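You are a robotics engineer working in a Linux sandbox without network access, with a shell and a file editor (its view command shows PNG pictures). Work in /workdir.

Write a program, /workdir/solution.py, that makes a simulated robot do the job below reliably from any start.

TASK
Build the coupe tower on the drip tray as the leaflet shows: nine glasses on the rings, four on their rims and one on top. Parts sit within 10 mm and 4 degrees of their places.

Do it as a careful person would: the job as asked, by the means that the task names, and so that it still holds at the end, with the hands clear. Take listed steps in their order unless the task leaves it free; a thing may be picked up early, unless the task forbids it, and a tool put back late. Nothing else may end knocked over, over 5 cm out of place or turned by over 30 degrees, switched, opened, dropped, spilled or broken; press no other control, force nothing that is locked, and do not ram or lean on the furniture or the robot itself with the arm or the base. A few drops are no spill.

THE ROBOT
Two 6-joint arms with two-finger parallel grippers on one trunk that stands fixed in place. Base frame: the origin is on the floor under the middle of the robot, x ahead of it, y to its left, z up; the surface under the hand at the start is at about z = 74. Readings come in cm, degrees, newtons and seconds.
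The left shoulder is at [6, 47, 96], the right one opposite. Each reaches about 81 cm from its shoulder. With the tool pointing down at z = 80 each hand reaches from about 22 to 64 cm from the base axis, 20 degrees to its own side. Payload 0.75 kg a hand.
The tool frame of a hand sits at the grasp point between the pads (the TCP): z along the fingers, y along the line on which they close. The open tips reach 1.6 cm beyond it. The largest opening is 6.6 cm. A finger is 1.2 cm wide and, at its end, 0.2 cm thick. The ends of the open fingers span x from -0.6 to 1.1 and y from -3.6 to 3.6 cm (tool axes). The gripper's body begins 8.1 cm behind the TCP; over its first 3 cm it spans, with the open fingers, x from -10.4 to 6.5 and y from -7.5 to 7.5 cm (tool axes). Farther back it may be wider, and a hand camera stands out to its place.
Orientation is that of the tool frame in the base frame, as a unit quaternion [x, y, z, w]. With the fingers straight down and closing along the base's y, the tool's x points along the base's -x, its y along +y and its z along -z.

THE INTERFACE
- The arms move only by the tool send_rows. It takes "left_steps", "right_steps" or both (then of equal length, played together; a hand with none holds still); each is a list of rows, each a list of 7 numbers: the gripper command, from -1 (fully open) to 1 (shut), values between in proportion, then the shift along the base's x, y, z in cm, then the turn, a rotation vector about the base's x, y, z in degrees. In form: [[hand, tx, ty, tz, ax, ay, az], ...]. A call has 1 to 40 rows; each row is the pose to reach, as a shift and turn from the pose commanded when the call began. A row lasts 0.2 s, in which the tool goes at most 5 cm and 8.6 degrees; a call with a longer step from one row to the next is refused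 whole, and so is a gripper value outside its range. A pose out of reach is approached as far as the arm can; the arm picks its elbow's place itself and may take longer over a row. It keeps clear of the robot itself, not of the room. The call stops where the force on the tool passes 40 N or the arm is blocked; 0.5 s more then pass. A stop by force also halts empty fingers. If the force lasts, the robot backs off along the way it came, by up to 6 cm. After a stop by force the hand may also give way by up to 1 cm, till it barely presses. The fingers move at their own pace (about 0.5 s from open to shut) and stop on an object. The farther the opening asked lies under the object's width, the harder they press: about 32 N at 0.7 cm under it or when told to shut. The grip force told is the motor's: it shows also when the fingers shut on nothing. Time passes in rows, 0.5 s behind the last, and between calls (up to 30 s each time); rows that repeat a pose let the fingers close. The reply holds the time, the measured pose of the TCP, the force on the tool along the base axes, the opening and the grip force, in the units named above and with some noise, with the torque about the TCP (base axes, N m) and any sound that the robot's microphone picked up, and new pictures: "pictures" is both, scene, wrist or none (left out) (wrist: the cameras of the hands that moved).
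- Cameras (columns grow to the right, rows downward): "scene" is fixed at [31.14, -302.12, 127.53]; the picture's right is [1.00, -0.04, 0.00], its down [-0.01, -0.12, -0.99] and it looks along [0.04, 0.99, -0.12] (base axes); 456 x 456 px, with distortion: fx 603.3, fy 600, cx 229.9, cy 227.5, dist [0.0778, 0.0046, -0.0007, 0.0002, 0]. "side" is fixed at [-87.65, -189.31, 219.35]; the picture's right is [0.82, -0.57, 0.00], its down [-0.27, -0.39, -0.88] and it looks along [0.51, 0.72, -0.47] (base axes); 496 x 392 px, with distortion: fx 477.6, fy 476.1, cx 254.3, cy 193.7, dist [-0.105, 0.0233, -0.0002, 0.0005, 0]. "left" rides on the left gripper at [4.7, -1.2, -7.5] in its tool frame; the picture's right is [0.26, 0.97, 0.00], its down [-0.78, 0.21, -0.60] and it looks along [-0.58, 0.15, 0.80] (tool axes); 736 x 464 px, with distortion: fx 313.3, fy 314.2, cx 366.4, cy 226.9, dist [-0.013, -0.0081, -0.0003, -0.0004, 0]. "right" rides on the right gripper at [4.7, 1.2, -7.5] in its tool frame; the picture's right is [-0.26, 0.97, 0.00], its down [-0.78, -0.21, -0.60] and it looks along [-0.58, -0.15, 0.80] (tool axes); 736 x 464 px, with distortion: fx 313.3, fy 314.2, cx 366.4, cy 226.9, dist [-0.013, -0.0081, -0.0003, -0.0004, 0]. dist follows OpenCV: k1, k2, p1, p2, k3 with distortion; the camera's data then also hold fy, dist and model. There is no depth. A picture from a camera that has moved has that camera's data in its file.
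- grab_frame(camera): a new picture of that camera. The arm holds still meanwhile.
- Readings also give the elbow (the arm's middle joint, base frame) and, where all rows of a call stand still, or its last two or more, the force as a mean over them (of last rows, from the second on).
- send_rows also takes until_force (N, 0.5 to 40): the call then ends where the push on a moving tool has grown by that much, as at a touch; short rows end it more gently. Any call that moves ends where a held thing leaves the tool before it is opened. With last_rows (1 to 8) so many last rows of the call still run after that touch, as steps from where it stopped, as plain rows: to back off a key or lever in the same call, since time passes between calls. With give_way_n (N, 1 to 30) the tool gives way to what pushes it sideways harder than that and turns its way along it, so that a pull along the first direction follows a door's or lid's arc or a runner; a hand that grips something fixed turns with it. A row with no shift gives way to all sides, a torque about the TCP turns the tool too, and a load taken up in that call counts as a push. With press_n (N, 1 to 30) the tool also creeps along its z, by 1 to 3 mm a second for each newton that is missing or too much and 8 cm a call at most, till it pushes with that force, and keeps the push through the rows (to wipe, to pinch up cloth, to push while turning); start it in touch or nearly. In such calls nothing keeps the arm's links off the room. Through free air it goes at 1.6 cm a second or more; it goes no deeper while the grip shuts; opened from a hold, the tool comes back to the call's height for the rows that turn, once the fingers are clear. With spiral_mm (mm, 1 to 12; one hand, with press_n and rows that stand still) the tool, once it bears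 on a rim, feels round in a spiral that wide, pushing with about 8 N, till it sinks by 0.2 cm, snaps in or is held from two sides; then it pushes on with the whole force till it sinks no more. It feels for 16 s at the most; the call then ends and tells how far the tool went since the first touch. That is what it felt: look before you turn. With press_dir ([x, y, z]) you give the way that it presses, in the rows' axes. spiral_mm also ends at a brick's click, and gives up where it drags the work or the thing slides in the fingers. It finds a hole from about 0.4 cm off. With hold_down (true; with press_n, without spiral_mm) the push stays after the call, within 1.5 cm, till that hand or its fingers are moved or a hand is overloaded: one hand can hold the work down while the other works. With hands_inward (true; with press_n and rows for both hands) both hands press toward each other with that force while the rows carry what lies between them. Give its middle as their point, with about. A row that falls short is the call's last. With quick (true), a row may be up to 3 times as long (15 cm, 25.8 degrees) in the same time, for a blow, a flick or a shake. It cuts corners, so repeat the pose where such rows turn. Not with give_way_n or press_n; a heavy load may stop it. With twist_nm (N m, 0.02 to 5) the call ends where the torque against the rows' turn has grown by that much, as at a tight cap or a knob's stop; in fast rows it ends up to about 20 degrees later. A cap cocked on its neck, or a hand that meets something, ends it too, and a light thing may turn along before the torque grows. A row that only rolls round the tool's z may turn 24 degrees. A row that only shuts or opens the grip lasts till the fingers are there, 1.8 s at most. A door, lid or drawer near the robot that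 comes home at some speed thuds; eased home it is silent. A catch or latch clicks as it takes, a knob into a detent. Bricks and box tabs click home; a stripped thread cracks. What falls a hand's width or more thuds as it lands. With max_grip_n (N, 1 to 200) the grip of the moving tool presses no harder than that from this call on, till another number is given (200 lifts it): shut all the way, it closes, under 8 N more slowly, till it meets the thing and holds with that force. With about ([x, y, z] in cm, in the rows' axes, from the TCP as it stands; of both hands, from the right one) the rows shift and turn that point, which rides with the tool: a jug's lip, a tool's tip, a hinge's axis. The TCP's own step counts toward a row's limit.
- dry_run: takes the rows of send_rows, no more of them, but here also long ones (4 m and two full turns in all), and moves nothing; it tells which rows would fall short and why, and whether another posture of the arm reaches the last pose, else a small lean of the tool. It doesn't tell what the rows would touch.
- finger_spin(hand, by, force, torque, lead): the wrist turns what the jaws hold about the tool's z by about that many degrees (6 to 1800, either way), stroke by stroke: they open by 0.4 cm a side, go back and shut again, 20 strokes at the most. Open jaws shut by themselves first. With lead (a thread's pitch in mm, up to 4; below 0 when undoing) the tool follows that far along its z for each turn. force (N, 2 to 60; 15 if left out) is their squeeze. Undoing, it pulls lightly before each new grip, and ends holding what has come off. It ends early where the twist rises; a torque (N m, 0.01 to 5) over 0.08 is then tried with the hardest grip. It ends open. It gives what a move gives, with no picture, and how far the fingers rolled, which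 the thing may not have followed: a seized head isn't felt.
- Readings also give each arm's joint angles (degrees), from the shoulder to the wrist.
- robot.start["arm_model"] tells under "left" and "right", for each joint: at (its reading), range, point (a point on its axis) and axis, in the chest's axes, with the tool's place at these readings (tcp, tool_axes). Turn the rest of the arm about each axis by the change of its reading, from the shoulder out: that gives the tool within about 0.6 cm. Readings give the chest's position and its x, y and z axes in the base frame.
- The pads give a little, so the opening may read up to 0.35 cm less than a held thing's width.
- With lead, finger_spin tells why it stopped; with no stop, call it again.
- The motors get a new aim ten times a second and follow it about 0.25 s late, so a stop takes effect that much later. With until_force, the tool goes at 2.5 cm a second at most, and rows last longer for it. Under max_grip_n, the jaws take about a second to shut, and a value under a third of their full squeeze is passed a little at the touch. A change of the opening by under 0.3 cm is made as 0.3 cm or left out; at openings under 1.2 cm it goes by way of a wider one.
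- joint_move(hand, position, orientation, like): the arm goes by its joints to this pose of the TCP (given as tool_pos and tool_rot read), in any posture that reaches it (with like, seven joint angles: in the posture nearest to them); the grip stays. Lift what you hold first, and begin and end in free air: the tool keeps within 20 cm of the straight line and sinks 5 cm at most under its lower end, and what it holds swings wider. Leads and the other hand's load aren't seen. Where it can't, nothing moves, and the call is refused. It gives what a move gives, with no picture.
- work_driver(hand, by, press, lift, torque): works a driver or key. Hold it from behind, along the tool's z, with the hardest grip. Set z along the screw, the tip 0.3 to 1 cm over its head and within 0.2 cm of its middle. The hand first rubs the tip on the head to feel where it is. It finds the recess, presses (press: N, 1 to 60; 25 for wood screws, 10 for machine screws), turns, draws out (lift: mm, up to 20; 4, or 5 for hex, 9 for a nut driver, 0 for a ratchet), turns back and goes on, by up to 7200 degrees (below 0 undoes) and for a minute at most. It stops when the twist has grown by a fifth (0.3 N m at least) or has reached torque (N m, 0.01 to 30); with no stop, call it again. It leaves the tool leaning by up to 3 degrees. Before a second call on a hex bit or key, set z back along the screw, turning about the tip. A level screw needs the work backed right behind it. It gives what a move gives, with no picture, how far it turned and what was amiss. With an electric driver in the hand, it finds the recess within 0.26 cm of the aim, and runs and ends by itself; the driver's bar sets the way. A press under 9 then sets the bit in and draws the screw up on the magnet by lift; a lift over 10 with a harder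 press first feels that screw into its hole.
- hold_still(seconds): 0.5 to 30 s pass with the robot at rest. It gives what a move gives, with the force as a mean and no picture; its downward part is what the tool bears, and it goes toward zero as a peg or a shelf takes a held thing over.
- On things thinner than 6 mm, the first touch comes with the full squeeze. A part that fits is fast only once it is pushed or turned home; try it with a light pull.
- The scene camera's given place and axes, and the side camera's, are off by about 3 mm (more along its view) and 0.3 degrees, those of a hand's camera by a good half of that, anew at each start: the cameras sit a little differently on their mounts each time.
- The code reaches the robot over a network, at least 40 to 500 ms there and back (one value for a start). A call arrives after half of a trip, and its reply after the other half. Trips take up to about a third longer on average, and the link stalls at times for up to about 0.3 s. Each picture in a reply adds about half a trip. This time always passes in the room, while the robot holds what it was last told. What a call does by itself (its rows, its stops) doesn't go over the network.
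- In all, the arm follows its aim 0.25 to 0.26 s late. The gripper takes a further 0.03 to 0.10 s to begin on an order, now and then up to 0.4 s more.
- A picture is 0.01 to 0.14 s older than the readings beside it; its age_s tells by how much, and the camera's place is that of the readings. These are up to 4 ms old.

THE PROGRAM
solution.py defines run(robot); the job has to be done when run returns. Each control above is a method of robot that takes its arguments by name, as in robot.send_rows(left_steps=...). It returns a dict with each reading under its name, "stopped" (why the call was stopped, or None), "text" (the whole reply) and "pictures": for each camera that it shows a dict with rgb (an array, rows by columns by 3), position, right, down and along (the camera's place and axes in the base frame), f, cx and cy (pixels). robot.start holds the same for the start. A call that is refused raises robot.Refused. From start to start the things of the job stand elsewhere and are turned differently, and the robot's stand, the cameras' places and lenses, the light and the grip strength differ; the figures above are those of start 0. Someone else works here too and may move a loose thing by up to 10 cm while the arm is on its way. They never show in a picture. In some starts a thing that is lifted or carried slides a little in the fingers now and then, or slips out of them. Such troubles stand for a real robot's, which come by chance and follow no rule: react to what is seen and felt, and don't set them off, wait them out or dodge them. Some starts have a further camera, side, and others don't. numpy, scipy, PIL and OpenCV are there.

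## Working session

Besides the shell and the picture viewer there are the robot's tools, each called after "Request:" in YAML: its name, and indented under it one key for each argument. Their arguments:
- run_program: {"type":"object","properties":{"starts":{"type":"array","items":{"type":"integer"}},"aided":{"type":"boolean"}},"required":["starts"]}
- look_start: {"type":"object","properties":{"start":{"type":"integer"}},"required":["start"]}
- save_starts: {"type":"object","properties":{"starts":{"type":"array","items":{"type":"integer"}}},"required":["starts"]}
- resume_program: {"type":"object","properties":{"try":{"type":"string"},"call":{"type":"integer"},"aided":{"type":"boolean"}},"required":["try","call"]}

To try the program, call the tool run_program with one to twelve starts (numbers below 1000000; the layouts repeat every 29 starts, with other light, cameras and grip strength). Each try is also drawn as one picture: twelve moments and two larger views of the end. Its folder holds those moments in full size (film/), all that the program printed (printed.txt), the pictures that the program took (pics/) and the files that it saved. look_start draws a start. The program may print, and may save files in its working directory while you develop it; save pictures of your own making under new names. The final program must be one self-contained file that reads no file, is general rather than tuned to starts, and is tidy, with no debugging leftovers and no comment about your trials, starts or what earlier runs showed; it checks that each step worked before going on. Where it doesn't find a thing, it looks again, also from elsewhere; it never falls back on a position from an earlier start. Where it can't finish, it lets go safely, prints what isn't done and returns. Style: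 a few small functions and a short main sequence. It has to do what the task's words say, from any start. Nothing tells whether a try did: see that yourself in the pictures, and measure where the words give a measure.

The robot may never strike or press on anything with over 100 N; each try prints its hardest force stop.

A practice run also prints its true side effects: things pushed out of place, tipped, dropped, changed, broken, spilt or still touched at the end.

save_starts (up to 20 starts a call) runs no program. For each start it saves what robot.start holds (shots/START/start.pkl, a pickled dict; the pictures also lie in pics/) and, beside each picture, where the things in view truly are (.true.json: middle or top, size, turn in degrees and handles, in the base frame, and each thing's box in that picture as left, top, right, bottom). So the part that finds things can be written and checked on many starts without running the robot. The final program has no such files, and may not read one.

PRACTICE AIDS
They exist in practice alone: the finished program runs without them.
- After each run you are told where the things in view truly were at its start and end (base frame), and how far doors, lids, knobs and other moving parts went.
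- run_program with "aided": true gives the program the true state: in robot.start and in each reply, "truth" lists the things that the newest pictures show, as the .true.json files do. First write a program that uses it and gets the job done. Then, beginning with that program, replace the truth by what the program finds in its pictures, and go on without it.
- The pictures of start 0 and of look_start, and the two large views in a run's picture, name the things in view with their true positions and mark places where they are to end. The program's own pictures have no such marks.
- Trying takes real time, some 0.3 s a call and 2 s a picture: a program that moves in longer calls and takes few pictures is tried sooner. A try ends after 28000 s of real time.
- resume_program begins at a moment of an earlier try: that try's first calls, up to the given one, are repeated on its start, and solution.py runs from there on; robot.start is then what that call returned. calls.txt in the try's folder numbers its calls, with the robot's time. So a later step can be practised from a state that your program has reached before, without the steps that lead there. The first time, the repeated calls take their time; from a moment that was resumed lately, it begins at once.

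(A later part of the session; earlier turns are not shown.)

```bash
cd /workdir; cat src/10_head.py src/20_view.py src/30_rims.py
```

```text
"""Builds the coupe tower on the drip tray in the leaflet's order.

Each arm first calibrates itself on the tray's rings. The coupes are found by their gold rims,
pinched by the wall of the bowl, measured in the hand, set down and looked at again.
Lengths are in cm and angles in radians unless a name or comment says otherwise.
"""
from contextlib import suppress
from itertools import product

import cv2
import numpy as np
from scipy import ndimage
from scipy.optimize import least_squares
from scipy.spatial.transform import Rotation

UP = np.array([0.0, 0.0, 1.0])
DEG = np.pi / 180

# The tray and the coupes.
TABLE_Z = 74.0
MAT_Z = TABLE_Z + 0.45
TRAY_HALF, TRAY_EDGE = 12.5, 1.6
RING_PITCH, RING_RADIUS = 7.7, 3.1
HEIGHT, BOWL_RADIUS, STEM_DROP = 8.9, 3.7, 5.7
BAND_RADIUS, BAND_DROP = 3.58, 0.16        # middle line of the gold band
BAND_CUT = np.array([[3.46, -0.12], [3.5, -0.035], [3.58, 0], [3.66, -0.035], [3.7, -0.12], [3.63, -0.36], [3.5, -0.2]])
WALL_RADIUS, WALL_SLOPE = 3.38, 14 * DEG    # the bowl's wall as it lies between the pads

# The arms.
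UPPER_ARM, FOREARM, HAND = 30.594, 30.0, 20.0
FULL_OPENING = 6.6
PAD_MIDDLE = np.array([0.2, 0, 0.9])       # in the tool frame
TRUNK_CORNER = np.array([17.2, np.inf, 86.0])   # the robot keeps its hands from getting behind and below this


class Trouble(Exception):
    """A step did not work."""


# ---------------------------------------------------------------- geometry

def turn(vector):
    vector = np.array(vector, float)
    return Rotation.from_rotvec(vector.reshape(-1, 3)).as_matrix().reshape(*vector.shape, 3)


def turn_between(new, old):
    return Rotation.from_matrix(new @ np.swapaxes(old, -1, -2)).as_rotvec()


def about_z(angle):
    return turn(np.multiply.outer(angle, UP))


def about_y(angle):
    return turn(np.multiply.outer(angle, [0.0, 1.0, 0.0]))


def length(vectors):
    return np.linalg.norm(vectors, axis=-1)


def unit(vectors):
    return vectors / (length(vectors)[..., None] + 1e-12)


def apply(matrices, vectors):
    return np.einsum('...ij,...j->...i', matrices, vectors)


def forward(q):
    """Tool position (from the shoulder) and axes for joint angles q[..., 6]."""
    heading = about_z(q[..., 0])
    upper, fore = heading @ about_y(q[..., 1]), heading @ about_y(q[..., 1] + q[..., 2])
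    axes = fore @ about_z(q[..., 3]) @ about_y(q[..., 4]) @ about_z(q[..., 5])
    return upper[..., 2] * UPPER_ARM + fore[..., 2] * FOREARM + axes[..., 2] * HAND, axes


def inverse(position, axes, least_elbow=0.0):
    """Joint angles, elbow up and wrist bent down; out of reach, the arm stretches toward the pose."""
    wrist = position - axes[..., 2] * HAND
    heading = np.arctan2(wrist[..., 1], wrist[..., 0])
    cosine = (length(wrist) ** 2 - UPPER_ARM ** 2 - FOREARM ** 2) / (2 * UPPER_ARM * FOREARM)
    elbow = np.arccos(np.clip(cosine, -1, np.cos(least_elbow)))
    pitch = (np.arctan2(length(wrist[..., :2]), wrist[..., 2])
             - np.arctan2(FOREARM * np.sin(elbow), UPPER_ARM + FOREARM * np.cos(elbow)))
    rest = np.swapaxes(about_z(heading) @ about_y(pitch + elbow), -1, -2) @ axes
    return np.stack([heading, pitch, elbow, np.arctan2(rest[..., 1, 2], rest[..., 0, 2]),
                     np.arccos(np.clip(rest[..., 2, 2], -1, 1)),
                     np.arctan2(rest[..., 2, 1], -rest[..., 2, 0])], -1)


def joint_margin(q):
    """How far a posture is from joint limits, a straight elbow and a straight wrist."""
    low = np.array([-120, -70, 18, -125, 14, -168]) * DEG
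    high = np.array([120, 78, 150, 125, 118, 168]) * DEG
    return np.minimum(q - low, high - q).min(-1)


# ---------------------------------------------------------------- pictures

# One finger as cuts across it (tool frame, pad at y = 0): z, least and greatest x, thickness.
FINGER_CUTS = [(1.8, -0.4, 0.72, 0.3), (-3.0, -1.6, 1.85, 2.0), (-3.6, -1.8, 2.2, 3.0),
               (-4.6, -1.9, 2.4, 3.2), (-6.6, -1.7, 1.8, 3.2)]
FINGER = np.array([[[x, y, z] for x in (low, high) for y in (0, thick)] for z, low, high, thick in FINGER_CUTS])


def colours(rgb):
    """How golden each pixel is, how rosy, and how much it is a thin streak of the picture's brightest light."""
    red, green, blue = np.moveaxis(rgb, -1, 0) / np.percentile(rgb[..., 1], 99.95) + 0.04
    yellow, pink = np.log(green / blue), np.log(red * blue / green ** 2)
    bright = np.clip((green - 0.74) / 0.25, 0, 1)
    return (np.tanh((yellow - np.median(yellow[:200])) / 0.35), np.clip((pink - np.median(pink[:200])) / 0.12, 0, 1),
            cv2.morphologyEx(bright, cv2.MORPH_TOPHAT, np.ones((9, 9))))


class View:
    """A hand camera's picture, with the calibrated pose from which it was taken."""

    def __init__(self, picture, q, camera, tool, opening):
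        self.q, self.tool = q, tool
        self.position, self.axes = camera
        self.focal = np.array([picture['f'], picture.get('fy', picture['f'])])
        self.middle = np.array([picture['cx'], picture['cy']])
        self.lens = picture.get('dist', np.zeros(5))
        rgb = cv2.GaussianBlur(np.asarray(picture['rgb'], np.float32), (0, 0), 0.7)
        self.grey = rgb.mean(2)
        self.gold, self.rosy, self.glint = colours(rgb)
        self.free = np.zeros(self.grey.shape, np.float32)
        self.free[2:-2, 2:-2] = 1
        for side in (1, -1):
            cuts = self.pixels(tool[0] + ((FINGER + [0, opening / 2, 0]) * [1, side, 1]) @ tool[1].T)
            for pair in zip(cuts, cuts[1:]):
                cv2.fillConvexPoly(self.free, cv2.convexHull(np.vstack(pair).astype(np.int32)), 0)

    def pixels(self, points):
        local = (points - self.position) @ self.axes
        x, y = np.moveaxis(local[..., :2] / np.maximum(local[..., 2:], 0.05), -1, 0)
        k1, k2, p1, p2, k3 = self.lens
        r2 = np.minimum(x * x + y * y, 2.5)
        gain = 1 + r2 * (k1 + r2 * (k2 + r2 * k3))
        flat = np.stack([x * gain + 2 * p1 * x * y + p2 * r2 + 2 * p2 * np.minimum(x * x, r2),
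                         y * gain + 2 * p2 * x * y + p1 * r2 + 2 * p1 * np.minimum(y * y, r2)], -1)
        return np.clip(flat, -30, 30) * self.focal + self.middle

    def normals(self, points, along):
        return unit(self.pixels(points + 0.01 * along) - self.pixels(points))[:, ::-1] * [1, -1]

    def read(self, image, pixels):
        return ndimage.map_coordinates(image, [pixels[..., 1], pixels[..., 0]], order=1)

    def sees(self, pixels):
        return self.read(self.free, pixels) > 0.99

    def plan(self, image, corner, size, cell):
        """The picture laid out on a level plane (rows along x), and where that is in view."""
        grid = np.moveaxis(np.mgrid[:size[0], :size[1], :1][..., 0], 0, -1)
        pixels = self.pixels(corner + grid * cell)
        return self.read(image, pixels), self.sees(pixels)


def circle(count):
    angles = np.arange(count) * 2 * np.pi / count
    return np.stack([np.cos(angles), np.sin(angles), 0 * angles], -1)


def ridges(image, narrow, wide):
    return cv2.GaussianBlur(image, (0, 0), narrow) - cv2.GaussianBlur(image, (0, 0), wide)


def trace_line(view, image, points, along, half_width, reach):
    """Looks across a predicted curve for a bright line that is half_width pixels wide a side.

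    Returns the line's pixels, the curve's normals, the line's contrast and which points are in view.
    """
    pixels, normals = view.pixels(points), view.normals(points, along)
    shifts = np.arange(-reach, reach + 0.01, 0.5)

    def at(across):
        return pixels[:, None] + normals[:, None] * (shifts + across[:, None])[..., None]

    inner, outer = np.maximum(half_width - 1.2, 0), half_width + 1.8
    steps = np.array([view.read(image, at(s * inner)) - view.read(image, at(s * outer)) for s in (1, -1)])
    free = view.sees(at(outer)) & view.sees(at(-outer))
    score = np.where(free, steps.mean(0), 0)
    rows, best = np.arange(len(points)), np.clip(score.argmax(1), 1, len(shifts) - 2)
    before, peak, after = (score[rows, best + k] for k in (-1, 0, 1))
    found = shifts[best] + 0.25 * (after - before) / np.maximum(2 * peak - before - after, 1e-6)
    is_peak = (peak >= np.maximum(before, after)) & free[rows, best - 1] & free[rows, best + 1]
    contrast = np.where(is_peak, steps.min(0)[rows, best], 0)
    return pixels + normals * np.clip(found, -reach, reach)[:, None], normals, contrast, free[:, len(shifts) // 2]


def fit_curve(view, shape, pixels, normals, start, mean, spread, tolerance):
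    """Robust fit of shape(parameters) to traced pixels under a Gaussian prior.

    Returns the parameters, each pixel's miss and the information that the pixels give.
    """
    def misses(x):
        return ((view.pixels(shape(x)) - pixels) * normals).sum(1)

    x = np.array(start, float)
    for _ in range(5):
        miss = misses(x)
        slopes = np.stack([(misses(x + 1e-4 * e) - miss) / 1e-4 for e in np.eye(len(x))], 1)
        weights = 1 / (tolerance ** 2 + miss ** 2) ** 2 * tolerance ** 2
        information = slopes.T @ (slopes * weights[:, None])
        x -= np.linalg.solve(information + np.diag(spread ** -2.0),
                             slopes.T @ (weights * miss) + (x - mean) / spread ** 2)
    return x, misses(x), information


# ---------------------------------------------------------------- the tray

RING_MIDDLES = np.array([[i, j, 0.0] for i in (-1, 0, 1) for j in (-1, 0, 1)]) * RING_PITCH


def search_tray(view, around, span):
    """The likeliest place and turn of the nine rings within span of a point."""
    cell, half = 0.2, 60
    size = int(2 * span / cell) + 2 * half + 1
    corner = np.array([*(around[:2] - span - half * cell), MAT_Z])
    plan, seen = view.plan(view.grey, corner, (size, size), cell)
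    lines = np.clip(ridges(np.log(plan + 15), 0.8, 2.5), -0.1, 0.1) * ndimage.binary_erosion(seen, iterations=4)
    lines = cv2.GaussianBlur(lines.astype(np.float32), (0, 0), 1.0)
    rings = (RING_MIDDLES[:, None] + RING_RADIUS * circle(100)).reshape(-1, 3)
    best = (-np.inf, None)
    for yaw in np.arange(-45, 45, 2.5) * DEG:
        for scale in (0.94, 0.97, 1.0, 1.03, 1.06):
            cells = np.rint(rings @ about_z(yaw).T * scale / cell).astype(int) + half + 20
            pattern = np.zeros((2 * half + 41,) * 2, np.float32)
            pattern[cells[:, 0], cells[:, 1]] = 1
            score = cv2.filter2D(lines, -1, pattern / pattern.sum(), borderType=cv2.BORDER_CONSTANT)[half:-half, half:-half]
            if score.max() > best[0]:
                where = np.array([*np.unravel_index(score.argmax(), score.shape), -half]) + half
                best = (score.max(), (corner + where * cell, about_z(yaw), scale))
    return best[1]


def fit_tray(view, middle, axes, scale=1.0, reaches=(9, 6, 4, 2.5, 2)):
    """The tray's pose as this view has it: middle, axes, information and each ring's traced share."""
    count = 48
    outward = np.tile(circle(count), (9, 1))
    rings = np.repeat(RING_MIDDLES, count, 0) + RING_RADIUS * outward
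    middle = view.position + (middle - view.position) / scale
    image, x = np.log(view.grey + 15), np.zeros(6)
    spread = np.array([2, 2, 2, 0.06, 0.06, 0.1])

    def placed(x, points):
        return middle + x[:3] + points @ (turn(x[3:]) @ axes).T

    for reach in reaches:
        pixels, normals, contrast, _ = trace_line(view, image, placed(x, rings), np.cross(UP, outward) @ axes.T,
                                                  np.full(len(rings), 1.2), reach)
        good = contrast > 0.12
        x, miss, information = fit_curve(view, lambda x: placed(x, rings[good]), pixels[good], normals[good],
                                         x, 0, spread, max(0.4, reach / 4))
    good[good] = np.abs(miss) < 0.7
    return middle + x[:3], turn(x[3:]) @ axes, information, good.reshape(9, count).mean(1)


# ---------------------------------------------------------------- the coupes' rims

# How far a rim may be from where it is thought to be: shifts along its own axes, tilts about the first two.
STANDING = np.array([1, 1, 0.4, 0.5 * DEG, 0.5 * DEG])
LOOSE = np.array([1, 1, 1, 5 * DEG, 5 * DEG])
SLID = np.array([1.2, 0.4, 1.2, 5 * DEG, 14 * DEG])
HELD_FAST = np.array([0.15, 0.1, 0.15, 0.8 * DEG, 0.8 * DEG])

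# The axes of a coupe that lies, and points of a coupe's outline from the middle of its rim.
ON_ITS_SIDE = about_y(85 * DEG)
BAND_POINTS = circle(20) * BAND_RADIUS - UP * BAND_DROP
IN_GLASS = np.array([[0, 2, -1.2], [0, -2, -1.2], [0, 0, -2.4], [0, 0, -4.5], [0, 0, -6.5], [0, 0, -8.6]])
BESIDE_GLASS = np.array([[0, y, z] for y in (2, -2) for z in (2, -5.5, -7)])


class Rim:
    """A rim as fitted in one view: its middle, its axes, and how much of it was seen."""

    def __init__(self, middle, axes, in_view, traced):
        self.middle, self.axes, self.in_view, self.traced = middle, axes, in_view, traced
        self.found = in_view > 0.35 and traced > 0.5 * in_view
        self.foot = middle - HEIGHT * axes[:, 2]
        self.tilt = np.arccos(min(axes[2, 2], 1))
        self.lies = self.tilt > 45 * DEG
        self.tipping = unit(np.cross(UP, axes[:, 2])) * self.tilt * self.lies


def fit_rim(view, middle, axes=np.eye(3), spread=STANDING, start=np.zeros(5), reaches=(7, 4, 3, 2)):
    """Fits the gold band near a pose, looking first as many pixels aside as the first reach."""
    outward, x = circle(120), start
    cuts = outward[:, None] * BAND_CUT[:, :1] + UP * BAND_CUT[:, 1:]
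    along, rows = np.cross(UP, outward) @ axes.T, np.arange(len(cuts))
    image = np.minimum(view.gold + view.glint, 1)
    slop = max(0.7, 0.055 * view.focal[0] / length(middle - view.position))

    def posed(x, points):
        return middle + (x[:3] + points @ turn([*x[3:], 0]).T) @ axes.T

    for reach in reaches:
        across = (view.pixels(posed(x, cuts)) * view.normals(posed(x, cuts[:, 2]), along)[:, None]).sum(2)
        band = (cuts[rows, across.argmin(1)] + cuts[rows, across.argmax(1)]) / 2
        pixels, normals, contrast, free = trace_line(view, image, posed(x, band), along,
                                                     np.minimum(np.ptp(across, axis=1) / 2, 12), reach)
        good = contrast > 0.1
        x, miss, _ = fit_curve(view, lambda x: posed(x, band[good]), pixels[good], normals[good],
                               x, 0, 0.3 * spread, max(slop, reach / 3))
    return Rim(middle + axes @ x[:3], axes @ turn([*x[3:], 0]), free.mean(), (np.abs(miss) < 1.7 * slop).sum() / len(band))


def best_rim(view, middle, axes=np.eye(3), spread=STANDING):
    """Tries poses all over the spread and fits the rim from the likeliest of them."""
    band = circle(48) * BAND_RADIUS - UP * BAND_DROP
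    image = np.clip(ridges(np.minimum(view.gold + view.glint, 1), 2.5, 12), -0.25, 0.25) * view.free
    chance, poses = np.random.default_rng(0), np.zeros((1, 5))
    for width in (0.6, 0.2, 0.07):
        poses = np.repeat(poses, 3000 // len(poses), 0)
        poses += chance.normal(size=poses.shape) * spread * width
        tilted = band @ np.swapaxes(turn(np.c_[poses[:, 3:], 0 * poses[:, 0]]), 1, 2)
        scores = view.read(image, view.pixels(middle + (poses[:, None, :3] + tilted) @ axes.T)).mean(1)
        poses = poses[np.argsort(0.002 * ((poses / spread) ** 2).sum(1) - scores)[:30]]
    return max((fit_rim(view, middle, axes, spread, start) for start in (np.zeros(5), poses[0])), key=lambda rim: rim.traced)


def search_rims(view, z, span=30):
    """All upright rims at height z within span of the spot under the camera."""
    cell = 0.15
    size = int(2 * span / cell)
    corner = np.array([*(view.position[:2] - span), z - BAND_DROP])
    plan, seen = view.plan(view.gold, corner, (size, size), cell)
    seen = ndimage.binary_erosion(seen, iterations=2).astype(np.float32)
    lines = np.clip(ridges(plan.astype(np.float32), 0.8, 3.0), -0.12, 0.12) * seen
    pattern = np.zeros((61, 61), np.float32)
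    pattern[tuple(np.rint(circle(300)[:, :2] * BAND_RADIUS / cell + 30).astype(int).T)] = 1
    total, share = (cv2.filter2D(image, -1, pattern / pattern.sum(), borderType=cv2.BORDER_CONSTANT) for image in (lines, seen))
    score = cv2.GaussianBlur(total / np.maximum(share, 0.5), (0, 0), 1.0)
    peaks = np.argwhere((score == ndimage.maximum_filter(score, 21)) & (score > 0.025))
    rims = [fit_rim(view, np.array([*(corner[:2] + peak * cell), z]), spread=STANDING * [1, 1, 2, 1, 1], reaches=(5, 3, 2))
            for peak in peaks]
    return [rim for rim in rims if rim.found and rim.traced > 0.6 * rim.in_view and abs(rim.middle[2] - z) < 0.9]


def search_lying(views, around):
    """The rims of coupes that lie on their side, found in all views together by their gold band and rosy glass."""
    cell, size, headings = 0.3, (220, 380), about_z(np.arange(0, 360, 4) * DEG)
    corner = np.array([around[0] - 30, around[1] - 57, TABLE_Z + BOWL_RADIUS])

    def match(images, points):
        """The images' mean at these points of a coupe, for each of its headings and places."""
        total = 0
        for point in points @ ON_ITS_SIDE.T:
            plans, seen = zip(*(view.plan(image, corner + UP * point[2], size, cell) for view, image in zip(views, images)))
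            level = np.float32(np.sum(np.multiply(plans, seen), 0) / np.maximum(np.sum(seen, 0), 2))
            shifts = np.rint(headings @ point / cell).astype(int)[:, :2]
            total += np.array([np.roll(level, -shift, (0, 1)) for shift in shifts])
        return np.maximum(total, 0) / len(points)

    gold, rosy = [np.clip(4 * ridges(view.gold, 2.5, 10), -1, 1) for view in views], [view.rosy for view in views]
    scores = match(gold, BAND_POINTS) * np.maximum(match(rosy, IN_GLASS) - match(rosy, BESIDE_GLASS), 0) ** 2
    best = scores.max(0)
    return [Rim(corner + [i * cell, j * cell, 0], headings[scores[:, i, j].argmax()] @ ON_ITS_SIDE, 1, best[i, j])
            for i, j in np.argwhere((best == ndimage.maximum_filter(best, 31)) & (best > 0.14))]
```

```bash
cd /workdir; cat src/40_arm.py src/50_survey.py
```

```text
# ---------------------------------------------------------------- the arms

# Expected size of an arm's errors: joint offsets, shoulder shift, camera shift and turn, sag, stand tilt.
ERROR_SPREAD = np.r_[np.full(6, 3 * DEG), 3, 3, 1.5, np.full(3, 0.15), np.full(3, 0.25 * DEG),
                     np.full(3, 0.5 * DEG), np.full(2, 0.2 * DEG)]
# Half the lag that friction leaves between each joint and its command.
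USUAL_PLAY = np.array([0.15, 1.15, 0.42, 0.25, 0.15, 0.2]) * DEG


def joint_errors(q, errors):
    """What has to be added to the joints' readings: fixed offsets and the sag under the arm's weight."""
    fore = np.sin(q[..., 1] + q[..., 2])
    loads = [0 * fore, np.sin(q[..., 1]) + 0.6 * fore, fore, 0 * fore, np.sin(q[..., 1] + q[..., 2] + q[..., 4]), 0 * fore]
    return errors[:6] + np.stack(loads, -1) * [0, errors[15], errors[16], 0, errors[17], 0]


class Arm:
    """One arm, moved in true coordinates: its errors and its joints' friction are allowed for."""

    def __init__(self, robot, name):
        self.robot, self.name = robot, name
        self.side = 1 if name == 'left' else -1
        self.shoulder = np.array(robot.start['arm_model'][name]['point'][1]) + np.round(robot.start['chest position'], 1)
        self.errors, self.sightings = np.zeros(len(ERROR_SPREAD)), []
        self.take(robot.start)
        position, axes = self.read_pose
        camera, camera_axes = self.camera_as_read(robot.start['pictures'][name])
        self.mount = axes.T @ (camera - position), axes.T @ camera_axes
        self.opening = FULL_OPENING
        self.play = np.stack([np.zeros(6), USUAL_PLAY], 1)
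        self.play_cov = np.array([np.diag([0.3 * DEG, 0.4 * b]) ** 2 for b in USUAL_PLAY])
        self.command, self.slack = self.q, np.zeros(6)

    def take(self, reply):
        self.read_pose = (np.array(reply[self.name + '_tool_pos']),
                          Rotation.from_quat(reply[self.name + '_tool_rot']).as_matrix())
        self.q = inverse(self.read_pose[0] - self.shoulder, self.read_pose[1])
        self.width = reply[self.name + '_width']

    @staticmethod
    def camera_as_read(picture):
        axes = np.column_stack([picture['right'], picture['down'], picture['along']])
        return np.array(picture['position'], float), Rotation.from_matrix(axes).as_matrix()

    def tool(self, q=None, errors=None):
        """The true pose of the tool at these joint readings."""
        q, errors = self.q if q is None else q, self.errors if errors is None else errors
        position, axes = forward(q + joint_errors(q, errors))
        stand = turn([*errors[18:20], 0])
        return self.shoulder + errors[6:9] + position @ stand.T, stand @ axes

    def camera(self, q, errors):
        position, axes = self.tool(q, errors)
        return position + axes @ (self.mount[0] + errors[9:12]), axes @ turn(errors[12:15]) @ self.mount[1]

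    def joints(self, position, axes):
        """The joint readings at which the tool truly has this pose."""
        stand = turn([*self.errors[18:20], 0])
        q = inverse((position - self.shoulder - self.errors[6:9]) @ stand, stand.T @ axes, 12 * DEG)
        return q - joint_errors(q - self.errors[:6], self.errors)

    def look(self):
        picture = self.robot.grab_frame(camera=self.name)['pictures'][self.name]
        camera, camera_axes = self.camera_as_read(picture)
        axes = camera_axes @ self.mount[1].T
        q = inverse(camera - axes @ self.mount[0] - self.shoulder, axes)
        return View(picture, q, self.camera(q, self.errors), self.tool(q), self.width)

    def calibrate(self, view, seen, information, tray):
        """Takes in a view in which the tray, whose pose is known, was seen at another."""
        blur = np.diag(np.r_[np.full(3, 0.03), np.full(3, 0.06 * DEG)] ** 2)
        weight = np.linalg.cholesky(np.linalg.inv(np.linalg.inv(information) + blur)).T
        self.sightings.append((view.q, view.axes.T @ (seen[0] - view.position), view.axes.T @ seen[1], *tray, weight))
        q, local, local_axes, middles, tray_axes, weights = map(np.array, zip(*self.sightings))

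        def misses(errors):
            position, axes = self.camera(q, errors)
            miss = np.c_[position + apply(axes, local) - middles, turn_between(axes @ local_axes, tray_axes)]
            return np.r_[apply(weights, miss).ravel(), errors / ERROR_SPREAD]

        self.errors = least_squares(misses, self.errors, x_scale=ERROR_SPREAD, loss='soft_l1', f_scale=3).x

    def resync(self):
        """Makes the commanded pose known by commanding the present one outright."""
        position, axes = self.read_pose
        self.command, self.slack = self.q, np.zeros(6)
        try:
            self.take(self.robot.joint_move(hand=self.name, position=position.tolist(),
                                            orientation=Rotation.from_matrix(axes).as_quat().tolist()))
        except self.robot.Refused:
            self.play_cov[:, 0, 0] += DEG ** 2

    def send(self, commands):
        """Plays joint commands as rows, one each; says whether the arm could follow them all the way."""
        position, axes = forward(self.command)
        positions, all_axes = forward(np.array(commands))
        rows = np.c_[np.full(len(commands), 1 - 2 * self.opening / FULL_OPENING), positions - position,
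                     turn_between(all_axes, axes) / DEG]
        reply = self.robot.send_rows(**{self.name + '_steps': rows.tolist()})
        self.command = commands[-1]
        self.take(reply)
        fell_short = 'out of reach' in reply['text']
        if fell_short or reply['stopped']:
            self.resync()
        if reply['stopped']:
            raise Trouble(f'the {self.name} arm stopped: {reply["stopped"]}')
        return not fell_short

    def follow(self, path, pace=3.0):
        """Goes through joint postures at pace cm a row, each command leading its joint by the play."""
        start, commands = self.q, [self.command]
        for old, new in zip([self.q, *path], path):
            count = row_count(old, new, pace)
            for q in np.linspace(old, new, count + 1)[1:]:
                self.slack = np.clip(self.slack + (new - old) / count / (0.1 * DEG), -1, 1)
                command = q + self.play[:, 0] + self.play[:, 1] * self.slack
                commands += list(np.linspace(commands[-1], command, row_count(commands[-1], command, 4.4) + 1)[1:])
        commands = commands[1:] + commands[-1:]
        if all(self.send(commands[first:first + 40]) for first in range(0, len(commands), 40)):
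            self.learn_play(np.abs(self.q - start).max())

    def learn_play(self, travel):
        """A small Kalman filter for each joint: command - reading = offset + play * slack."""
        for i, (slack, cov) in enumerate(zip(self.slack, self.play_cov)):
            cov += np.diag([0.03 * DEG + 0.01 * travel, USUAL_PLAY[i] * (0.02 + 0.1 * travel)]) ** 2
            h = np.array([1, slack])
            gain = cov @ h / (h @ cov @ h + (0.06 * DEG) ** 2)
            self.play[i] += gain * (self.command[i] - self.q[i] - h @ self.play[i])
            cov -= np.outer(gain, h @ cov)
        self.play[:, 0] = np.clip(self.play[:, 0], -4 * DEG, 4 * DEG)
        self.play[:, 1] = np.clip(self.play[:, 1], 0.3 * USUAL_PLAY, 2 * USUAL_PLAY)

    def line(self, position, axes, pace=2.0):
        """Moves the tool straight to a pose."""
        start, start_axes = self.tool()
        shares = np.linspace(0, 1, 2 + int(length(position - start) / 2))[1:, None]
        self.follow(self.joints(start + shares * (position - start),
                                turn(shares * turn_between(axes, start_axes)) @ start_axes), pace)

    def settle(self, position, axes):
        """Takes up what the tool still lacks to a pose."""
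        for allowed in (0.4, 0.5, 0.6):
            if length(position - self.tool()[0]) < allowed:
                return
            self.line(position, axes, 0.8)
        if length(position - self.tool()[0]) > 0.7:
            raise Trouble(f'the {self.name} hand does not get where it should be')

    @property
    def holds(self):
        return self.opening == 0 and self.width > 0.1

    def fingers(self, opening):
        self.opening = opening
        self.send([self.command] * 3)


def row_count(q0, q1, pace):
    """How many rows a move between two postures takes at pace cm and 1.7 * pace degrees a row."""
    positions, axes = forward(np.linspace(q0, q1, 5))
    longest = max(length(np.diff(positions, axis=0)).max(), length(turn_between(axes[1:], axes[:-1])).max() / DEG / 1.7)
    return max(1, int(np.ceil(4 * longest / pace)))


# ---------------------------------------------------------------- looking round

def posture_to_see(arm, point, height, swing=0.0, roll=0.0, lean=0.0):
    """A posture whose camera, about height above a point, has it in the part clear of the fingers."""
    toward = point - arm.shoulder
    heading = np.arctan2(toward[1], toward[0]) + swing
    leans, pulls = (a.ravel() for a in np.meshgrid(np.arange(-20, 51, 5) * DEG, np.arange(0, 21, 2.0)))
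    axes = about_z(heading) @ about_y(np.pi - leans) @ about_z(roll)
    ray = axes @ arm.mount[1] @ unit(np.array([0, -0.33, 1]))
    position = point + ray * height / ray[:, 2:] - axes @ arm.mount[0] - pulls[:, None] * unit(toward * [1, 1, 0])
    q = arm.joints(position, axes)
    cost = np.abs(leans - lean) / DEG + 3 * pulls + 50 * np.maximum(10 - joint_margin(q) / DEG, 0)
    return q[cost.argmin()]


def park(arm):
    """Draws the arm back, high over its own side of the table."""
    arm.follow([np.array([-15 * arm.side, -2, 88, 0, 85, 0]) * DEG], 4.0)


def find_tray(arm, around):
    """Looks about a point till the rings are seen; returns the tray's middle and axes."""
    for x, y in ((0, 0), (10, 0), (-10, 0), (0, 18), (0, -18), (15, 15), (15, -15)):
        spot = around + [x, y, 0]
        for _ in range(3):
            arm.follow([posture_to_see(arm, spot, 32, lean=10 * DEG)], 4.0)
            view = arm.look()
            middle, axes, _, shares = fit_tray(view, *search_tray(view, spot, 22))
            spot = np.array([*middle[:2], MAT_Z])
            if (shares > 0.4).sum() >= 7:
                return spot, about_z(np.arctan2(axes[1, 0], axes[0, 0]))
            if shares.mean() < 0.25:
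                break
    raise Trouble('the drip tray was not found')


def tray_stays(arm, table):
    """Says whether the tray is still where it was; if not, its new place is taken."""
    middle, axes = find_tray(arm, table.tray[0])
    if length(middle - table.tray[0]) < 0.5 and length(turn_between(axes, table.tray[1])) < 2 * DEG:
        return True
    table.tray, table.tower = (middle, axes), {}
    return False


def calibrate(arm, table):
    """Views the empty tray from many postures, from which the arm learns its errors; says whether it did."""
    views = [(32, 0, 0, 10), (28, 20, 50, 15), (23, -15, 95, 25), (32, 10, 130, 10), (23, 25, 80, 35),
             (25, -25, 20, 30), (23, 10, -40, 10), (34, -20, -90, 25), (24, 15, -100, 30), (26, 0, -80, 10)]
    for height, swing, roll, lean in views:
        arm.follow([posture_to_see(arm, table.tray[0], height, swing * DEG, roll * DEG, lean * DEG)], 4.0)
        view = arm.look()
        guess = search_tray(view, table.tray[0], 3.5) if len(arm.sightings) < 3 else table.tray
        middle, axes, information, shares = fit_tray(view, *guess)
        if shares.sum() > 3:
            arm.calibrate(view, (middle, axes), information, table.tray)
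    done = len(arm.sightings) >= 6 and tray_stays(arm, table)
    park(arm)
    return done
```

```bash
cd /workdir; cat src/60_plan.py src/70_build.py
```

```text
# ---------------------------------------------------------------- planning

# The leaflet's order, as row (far first), column and layer.
STEPS = [(row, column, 0) for row in (1, 0, -1) for column in (0, 1, -1)]
STEPS += [(row, column, 1) for row in (0.5, -0.5) for column in (0.5, -0.5)] + [(0, 0, 2)]
PITCH = RING_PITCH + 0.2                   # leaves a little more air between the bowls
CARRY_Z = MAT_Z + 2 * HEIGHT + 2.5         # a carried rim: its foot clears the coupes that stand
PINCH_OPENING = 2.3
WORK_HALF, OTHER_THINGS = 49.0, 13.0       # this far aside from the tray, other things stand this high


class Table:
    """What is where: the tray (middle, axes), the spare coupes' rims and, by step, those in the tower."""

    def __init__(self):
        self.tray, self.spare, self.tower = None, [], {}
        self.mishaps = []                      # where a hand was when a move went wrong

    def place(self, step, pitch=PITCH):
        row, column, layer = STEPS[step]
        return self.tray[0] + self.tray[1] @ [row * pitch, column * pitch, (layer + 1) * HEIGHT]

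    def from_tray(self, points):
        return (points - self.tray[0]) @ self.tray[1]

    def tops(self, but):
        """The tops of all coupes but the one whose rim is at a point; one that lies counts twice."""
        others = [rim for rim in (*self.spare, *self.tower.values()) if length(rim.middle - but) > 4]
        tops = [rim.middle + UP * BOWL_RADIUS * rim.lies for rim in others]
        return np.reshape(tops + [rim.foot + UP * BOWL_RADIUS for rim in others if rim.lies], (-1, 3))

    def free_spot(self, side, rim, z):
        """A handy place with room around it, on one side of the tray, for this rim at height z."""
        handy = np.array([38, self.tray[0][1] + 29 * side, z])
        spots = handy + [[x, y, 0] for x in range(-8, 13, 2) for y in range(-6, 9, 2)]
        room = length((spots[:, None] - self.tops(but=rim))[..., :2]).min(1, initial=16)
        return spots[np.argmax(room - 0.1 * length(spots - handy))]

    def take_stock(self, rims):
        """Keeps the best seen of these rims as the spares; says whether all coupes are accounted for."""
        known = list(self.tower.values())
        for rim in sorted(rims, key=lambda rim: -rim.traced):
            if all(length(rim.middle - other.middle) > 5.8 for other in known):
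                known.append(rim)
        self.spare = known[len(self.tower):len(STEPS)]
        return len(known) >= len(STEPS)

    def sits_well(self, step, strictly):
        """Whether a step's coupe is within the task's limits or, strictly, also leaves its neighbours room."""
        rim = self.tower.get(step)
        if rim is None or strictly and length((rim.middle - self.place(step))[:2]) > 0.42:
            return False
        return length(rim.middle - self.place(step, RING_PITCH)) < 0.9 and rim.tilt < 4 * DEG


def coupe_axes(spin):
    """A spin's x and y are the rotation vector by which a coupe is tipped, its z the turn about the stem."""
    return turn(spin * [1, 1, 0]) @ turn(spin * UP)


class Grip:
    """The tool's pose against a coupe, measured from the middle of its rim."""

    def __init__(self, offset, axes, by_stem=False):
        self.offset, self.axes, self.by_stem = offset, axes, by_stem

    def pose(self, rim, spin, back=0.0):
        axes = coupe_axes(spin)
        return rim + apply(axes, self.offset - np.multiply.outer(back, self.axes[:, 2])), axes @ self.axes


def pinch(arm, lean):
    """One finger inside the bowl's wall and one outside, leaning along the rim."""
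    out, slope = np.array([0.0, -arm.side, 0.0]), WALL_SLOPE * np.cos(lean) ** 2
    down = -UP * np.cos(slope) - out * np.sin(slope)
    y = -arm.side * (out * np.cos(slope) - UP * np.sin(slope))
    z = down * np.cos(lean) - np.array([np.sin(lean), 0, 0])
    axes = np.column_stack([np.cross(y, z), y, z])
    return Grip(out * WALL_RADIUS + down * 0.7 - axes @ PAD_MIDDLE, axes)


def grips(arm, rim):
    """The ways to take a coupe, each with what speaks against it. The stem serves only to shift one that lies."""
    if not rim.lies:
        return [((lean / 20) ** 2, pinch(arm, lean * DEG)) for lean in (0, -12, 12, -22, 22, -30, -37, -44, -51, -58)]
    across = [np.column_stack([[0, 0, way], [0, way, 0], [-1.0, 0, 0]]) for way in (1, -1)]
    return ([((lean / 20) ** 2, pinch(arm, lean * DEG)) for lean in (-44, 44, -51, 51, -58, 58)]
            + [(20, Grip(-UP * STEM_DROP - axes @ PAD_MIDDLE, axes, by_stem=True)) for axes in across])


def hand_points():
    """Points on the hand (tool frame) and the room that each should keep."""
    fingers = np.vstack([np.linspace(FINGER[0], FINGER[1], 6), FINGER[2:4]]).reshape(-1, 3) + [0, PINCH_OPENING / 2, 0]
    rail = [[x, y, -8.1] for x in (-3, 3) for y in (2.5, 5, 7.5)]
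    cameras = [[x, y, z] for x, z in ((-6, -8.1), (-8.9, -8.1), (-10.4, -9.5), (-10.4, -13), (6.5, -8.1), (5.3, -6.8)) for y in (0, 2.3)]
    wrist = [[x, 3.5, z] for x in (-4, 4) for z in (-14, -19, -24)]
    half = np.vstack([fingers, rail, cameras, wrist])
    points = np.vstack([half, half * [1, -1, 1]])
    return points, np.clip(1.0 - 0.2 * points[:, 2], 1.0, 2.5)


HAND_POINTS, HAND_ROOM = hand_points()


def hand_at(position, axes):
    return position[..., None, :] + HAND_POINTS @ np.swapaxes(axes, -1, -2)


def strain(arm, position, axes):
    """What speaks against tool poses on the robot's part: joint limits, the trunk, a hand far from upright."""
    q = arm.joints(position, axes)
    margin = joint_margin(q) / DEG
    into_trunk = (TRUNK_CORNER - arm.shoulder - hand_at(*forward(q))).min(-1).max(-1)
    return (np.maximum(12 - margin, 0) ** 2 / 10 + 4 * np.maximum(into_trunk + 2.5, 0) ** 2
            + 1000 * ((margin < 0) | (into_trunk > 0)) + 10 * (1 + axes[..., 2, 2]))


def crowding(table, tops, rim, position, axes):
    """What speaks against tool poses at a rim on the table's part: coupes, the leaflet, whatever else is there."""
    points = hand_at(position, axes)
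    apart = points[..., None, :] - tops[length(tops[:, :2] - rim[:2]) < 32]
    gap = np.hypot(np.maximum(length(apart[..., :2]) - BOWL_RADIUS, 0), np.maximum(apart[..., 2], 0)).min(-1, initial=9)
    (ahead, aside, high), own = np.moveaxis(table.from_tray(points), -1, 0), table.from_tray(rim)
    floor = (TABLE_Z + TRAY_EDGE * (np.maximum(abs(ahead), abs(aside)) < TRAY_HALF + 1)
             + OTHER_THINGS * (abs(aside) > max(WORK_HALF, abs(own[1]) + 4)))
    squeeze = np.maximum(1 - np.minimum(gap, points[..., 2] - floor) / HAND_ROOM, 0).max(-1)
    into_leaflet = np.minimum(np.minimum(ahead - 13 - 0.15 * high, 29 - high),
                              min(abs(own[1]), 40) - abs(aside) if own[0] > 13 else 9)
    return (60 * squeeze ** 2 + 1000 * (squeeze > 0.8) + np.maximum(into_leaflet, 0).max(-1) ** 2 / 2
            + sum(6 * (length(position - mishap) < 2.5) for mishap in table.mishaps))


class Move:
    """A coupe's way to a step's place or, if it lies on its side, to a free spot."""

    def __init__(self, arm, table, step, rim, grip):
        self.arm, self.table, self.grip = arm, table, grip
        self.rim, self.is_rescue, self.end_tipping = rim.middle, rim.lies, rim.tipping * grip.by_stem
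        self.place = table.place(step)
        if self.is_rescue:
            self.place = table.free_spot(arm.side, self.rim, TABLE_Z + (BOWL_RADIUS if grip.by_stem else HEIGHT))
        self.free_side = table.tray[1] @ unit(np.array([-1, np.sign(STEPS[step][1]) or arm.side, 0]))
        self.is_nudge = length(self.rim - self.place) < 3
        self.carry_z = max(CARRY_Z + HEIGHT * self.is_rescue, self.place[2] + 3)
        above = [*self.rim[:2], self.rim[2] + 1 if self.is_nudge else CARRY_Z]
        self.spin, self.cost = self.best_spin(self.rim, above, rim.tipping)

    def best_spin(self, rim, above, tipping):
        """The spin at which the hand can best go in and out at a rim, and hold the coupe above it."""
        toward, yaws = rim - self.arm.shoulder, np.arange(-175, 176, 7) * DEG
        spins = tipping + np.outer(np.arctan2(toward[1], toward[0]) + yaws, UP)
        poses = self.grip.pose(np.array([rim, rim, rim, rim, above]), spins[:, None], np.array([0, 2, 5, 9, 0]))
        costs = (strain(self.arm, *poses) + crowding(self.table, self.table.tops(but=self.rim), rim, *poses)).max(1)
        costs += ndimage.uniform_filter1d(np.minimum(costs - costs.min(), 30), 3) / 2 + yaws ** 2 / 6
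        return spins[costs.argmin()], costs.min()

    def gate(self, z):
        """A point in front of the leaflet, on the way from the coupe to the shoulder."""
        toward = (self.arm.shoulder - self.rim) * [1, 1, 0]
        return np.array([*self.rim[:2], z]) + toward * max(self.rim[0] - self.table.tray[0][0] - 2, 0) / -toward[0]

    def route(self):
        """Rims and spins from above the coupe's spot to beside its place, and what speaks against them."""
        if self.is_nudge:
            return self.place[None] + UP, self.spin[None], 1000 * self.grip.by_stem
        entry = [*(self.place + 4 * self.free_side)[:2], self.carry_z]
        spin, cost = self.best_spin(self.place, entry, self.end_tipping)
        corners = np.array([[*self.rim[:2], CARRY_Z, *self.spin], [*self.gate(self.carry_z), *self.spin],
                            [*entry, *spin], [*(self.place + 1.2 * self.free_side + 3 * UP), *spin]])
        counts = 2 + (length(np.diff(corners, axis=0) * [1, 1, 1, 20, 20, 20]) / 3).astype(int)
        path = np.vstack([corners[0], *(np.linspace(a, b, count)[1:] for a, b, count in zip(corners, corners[1:], counts))])
        q = self.arm.joints(*self.grip.pose(path[:, :3], path[:, 3:]))
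        cost += np.maximum(12 - joint_margin(q).min() / DEG, 0) ** 2 / 20 + 1000 * (joint_margin(q).min() < -3 * DEG)
        return path[:, :3], path[:, 3:], cost + 1000 * (np.abs(np.diff(q, axis=0)).max() > 50 * DEG)


def rank(arm, table, step, rim):
    """Low for a coupe on the tray, for a handy one and for the arm whose turn it is; high for one that lies."""
    row, column, layer = STEPS[step]
    nearer = 1 if table.tray[0][1] > 0 else -1
    side = np.sign(column) or (nearer if row == 1 or layer == 2 else -nearer)
    ends = table.from_tray(np.array([rim.middle, rim.foot]))[:, :2]
    on_tray, aside = np.abs(ends).max(1).min() < RING_PITCH + 2 * BOWL_RADIUS, ends[0, 1] * arm.side
    ease = min(abs(aside) - 16, 3 * (60 - length((rim.middle - arm.shoulder)[:2])))
    return 100 * (arm.side != side and not rim.lies) + 100 * (aside < -10) + (0 if on_tray else 300 + 250 * rim.lies) + ease / 2


def plan(arms, table, step):
    """The handiest move toward filling a step's place."""
    in_the_way = [rim for rim in table.spare
                  if length((np.array([rim.middle, rim.foot]) - table.place(step))[:, :2]).min() < 2 * BOWL_RADIUS]
    rims = [table.tower[step]] if step in table.tower else in_the_way or table.spare
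    options = [(rank(arm, table, step, rim) + cost, arm, rim, grip)
               for arm in arms for rim in rims for cost, grip in grips(arm, rim)]
    best = (900, None)
    for cost, arm, rim, grip in sorted(options, key=lambda option: option[0]):
        if cost < best[0]:
            move = Move(arm, table, step, rim, grip)
            cost += move.cost + (move.route()[2] if cost + move.cost < best[0] else 0)
            best = min(best, (cost, move), key=lambda option: option[0])
    if best[1] is None:
        raise Trouble('no coupe can be brought to the next place')
    return best[1]

# ---------------------------------------------------------------- taking stock

def look_at(arm, point, height, roll=0):
    arm.follow([posture_to_see(arm, point, height, roll=roll * arm.side * DEG)], 4.0)
    return arm.look()


def survey(arms, table, roll=0):
    """Looks over the table from more and more places; says whether all the coupes are accounted for."""
    usual = [(-8, 24), (8, 24), (22, 28), (18, 42), (4, 40), (-10, 40)]
    further = [(8, 6), (-6, 6), (-20, 4), (-18, 20), (0, 18), (14, 18), (14, 34), (30, 38), (10, 52), (-4, 52), (-18, 36), (0, 32)]
    rims = []
    for spots, more_roll in ((usual, 0), (further, 0), (usual + further, 50)):
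        views = []
        for arm in arms:
            views += [look_at(arm, table.tray[0] + [x, y * arm.side, HEIGHT], 28, roll + more_roll) for x, y in spots]
            park(arm)
        rims += [rim for view in views for rim in search_rims(view, TABLE_Z + HEIGHT)]
        if not table.take_stock(rims):
            rims += search_lying(views, table.tray[0])
        if table.take_stock(rims):
            return True
    return False


def inspect(arm, table, last):
    """Measures the coupe just set down, and any of its layer that has stirred; strikes off those that are gone."""
    steps = [last] + [step for step in table.tower if step != last and STEPS[step][2] == STEPS[last][2]]
    before = {step: table.tower.pop(step, None) for step in steps}
    for roll, target in product((0, 50, -50), steps):
        if target not in table.tower:
            view = look_at(arm, table.place(target), 22, roll)
            rim = best_rim(view, table.place(target), spread=LOOSE)
            if rim.found and rim.in_view > 0.7 and abs(rim.middle[2] - table.place(target)[2]) < 1:
                table.tower[target] = rim
            for step in set(steps[1:]) - set(table.tower):
                rim = fit_rim(view, before[step].middle)
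                if rim.found and length(rim.middle - before[step].middle) < 0.3:
                    table.tower[step] = before[step]
    park(arm)


# ---------------------------------------------------------------- moving a coupe

def pick_up(move):
    """Closes in on the coupe, by sight where its rim can be seen, and shuts the fingers on it."""
    arm = move.arm
    arm.fingers(PINCH_OPENING)
    arm.follow([arm.joints(*move.grip.pose(move.gate(max(move.rim[2], CARRY_Z - 7)), move.spin, 9))], 4.0)
    for back in (9, 4, 2.2, 0.7, 0):
        arm.line(*move.grip.pose(move.rim, move.spin, back), 3.0 if back > 3 else 1.0)
        if back != 0.7 and not move.grip.by_stem:
            rim = best_rim(arm.look(), move.rim, coupe_axes(move.spin), LOOSE if move.is_rescue else STANDING)
            if not rim.found or length(rim.middle - move.rim) > (1.5 if back else 0.6):
                raise Trouble('a coupe is not where it was')
            move.rim, move.spin = rim.middle, rim.tipping + UP * move.spin
    arm.settle(*move.grip.pose(move.rim, move.spin))
    arm.fingers(0)
    if not arm.holds:
        raise Trouble('the fingers shut on nothing')


def measure_grip(move, is_new=False):
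    """Sees how the coupe sits in the fingers just now."""
    if not move.arm.holds:
        raise Trouble('the coupe has left the fingers')
    if move.grip.by_stem:
        return
    view = move.arm.look()
    position, axes = view.tool
    glass = axes @ move.grip.axes.T
    middle = position - glass @ move.grip.offset
    held, slid = fit_rim(view, middle, glass, HELD_FAST), best_rim(view, middle, glass, SLID)
    rim = slid if is_new or slid.traced > held.traced + 0.08 else held
    if rim.found:
        move.grip = Grip(rim.axes.T @ (position - rim.middle), rim.axes.T @ axes)


def carry(move):
    """Lifts the coupe and brings it to just above its place; returns its spin there."""
    arm = move.arm
    position, axes = arm.tool()
    arm.line(position + UP * (0.8 if move.is_nudge else 2), axes, 1.0)
    measure_grip(move, is_new=True)
    if not move.is_nudge:
        arm.line(*move.grip.pose(np.array([*move.rim[:2], CARRY_Z]), move.spin))
        measure_grip(move)
    rims, spins, _ = move.route()
    arm.follow(arm.joints(*move.grip.pose(rims, spins)))
    return spins[-1]


def lower(move, place, spin):
    """Eases the coupe down, coming in from the free side, till its foot touches."""
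    for height in (1.2, 0.4, -0.1):
        measure_grip(move)
        move.arm.line(*move.grip.pose(place + UP * height + move.free_side * 0.35 * max(height, 0), spin), 0.8)
    measure_grip(move)
    move.arm.settle(*move.grip.pose(place - 0.1 * UP, spin))


def let_go(arm):
    """Opens the fingers and draws them out along their length."""
    arm.fingers(PINCH_OPENING)
    position, axes = arm.tool()
    for back, pace in ((1.0, 0.8), (3, 1.0), (9, 3.0)):
        arm.line(position - back * axes[:, 2], axes, pace)


def take_back(move):
    """Retraces the route with a coupe that is still held, and lowers it where it stood."""
    arm = move.arm
    path = arm.joints(*move.grip.pose(*move.route()[:2]))
    arm.follow(path[length(path - arm.q).argmin()::-1])
    arm.line(*move.grip.pose(move.rim + UP * (1 if move.is_nudge else 3), move.spin))
    lower(move, move.rim, move.spin)


def bring(move):
    """Makes one move; says whether it went through. Either way it ends with an empty hand."""
    try:
        pick_up(move)
        lower(move, move.place, carry(move))
        return True
    except Trouble as trouble:
        print(f'Trying again: {trouble}.')
        move.table.mishaps.append(move.arm.tool()[0])
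        for _ in range(3):
            with suppress(Trouble):
                if move.arm.holds:
                    take_back(move)
                break
        return False
    finally:
        let_go(move.arm)


# ---------------------------------------------------------------- the job

def prepare(arms, table):
    """Gets the hands up, finds the tray and calibrates both arms on it."""
    for arm in arms:
        arm.resync()
        position, axes = arm.tool()
        arm.line(np.maximum(position, [-np.inf, -np.inf, 102]), axes, 3.0)
        park(arm)
    for _ in range(3):
        for arm in arms:
            arm.errors, arm.sightings = 0 * arm.errors, []
        table.tray = find_tray(arms[0], np.array([45, 0, MAT_Z]))
        if all(calibrate(arm, table) for arm in arms):
            return
    raise Trouble('the arms could not be calibrated on the rings')


def fill(arms, table, step, attempt):
    """One attempt at a step's place, after which it is known again where the coupes are."""
    if step not in table.tower and all(rim.lies for rim in table.spare):
        survey(arms, table)
    move = plan(arms, table, step)
    placed = bring(move) and not move.is_rescue
    table.spare = [rim for rim in table.spare if length(rim.middle - move.rim) > 4]
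    if not placed:
        park(move.arm)
    if step == 0 and len(table.tower) < 2:
        placed &= tray_stays(move.arm, table)
    expected = {*table.tower, step} if placed else {*table.tower}
    inspect(move.arm, table, step)
    gone = expected - {*table.tower}
    if gone or not placed:
        if not survey(arms, table, roll=-20 * attempt % 60) and gone:
            raise Trouble('a coupe has gone from the tower')


def build(arms, table):
    """Fills the places in the leaflet's order, and resets any coupe that does not sit well."""
    attempts, step = [0] * len(STEPS), 0
    while wrong := [s for s in range(len(STEPS)) if not table.sits_well(s, strictly=s == step and attempts[s] < 3)]:
        step = wrong[0]
        if attempts[step] == 7:
            raise Trouble(f'coupe {step + 1} could not be set in its place')
        fill(arms, table, step, attempts[step])
        attempts[step] += 1


def run(robot):
    arms, table = [Arm(robot, 'left'), Arm(robot, 'right')], Table()
    try:
        prepare(arms, table)
        survey(arms, table)
        build(arms, table)
        print('The tower stands.')
    except (Trouble, robot.Refused) as trouble:
        print(f'Not done: {trouble}. {len(table.tower)} of {len(STEPS)} coupes are in the tower.')
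        for arm in arms:
            with suppress(Trouble, robot.Refused):
                let_go(arm)
                park(arm)
```

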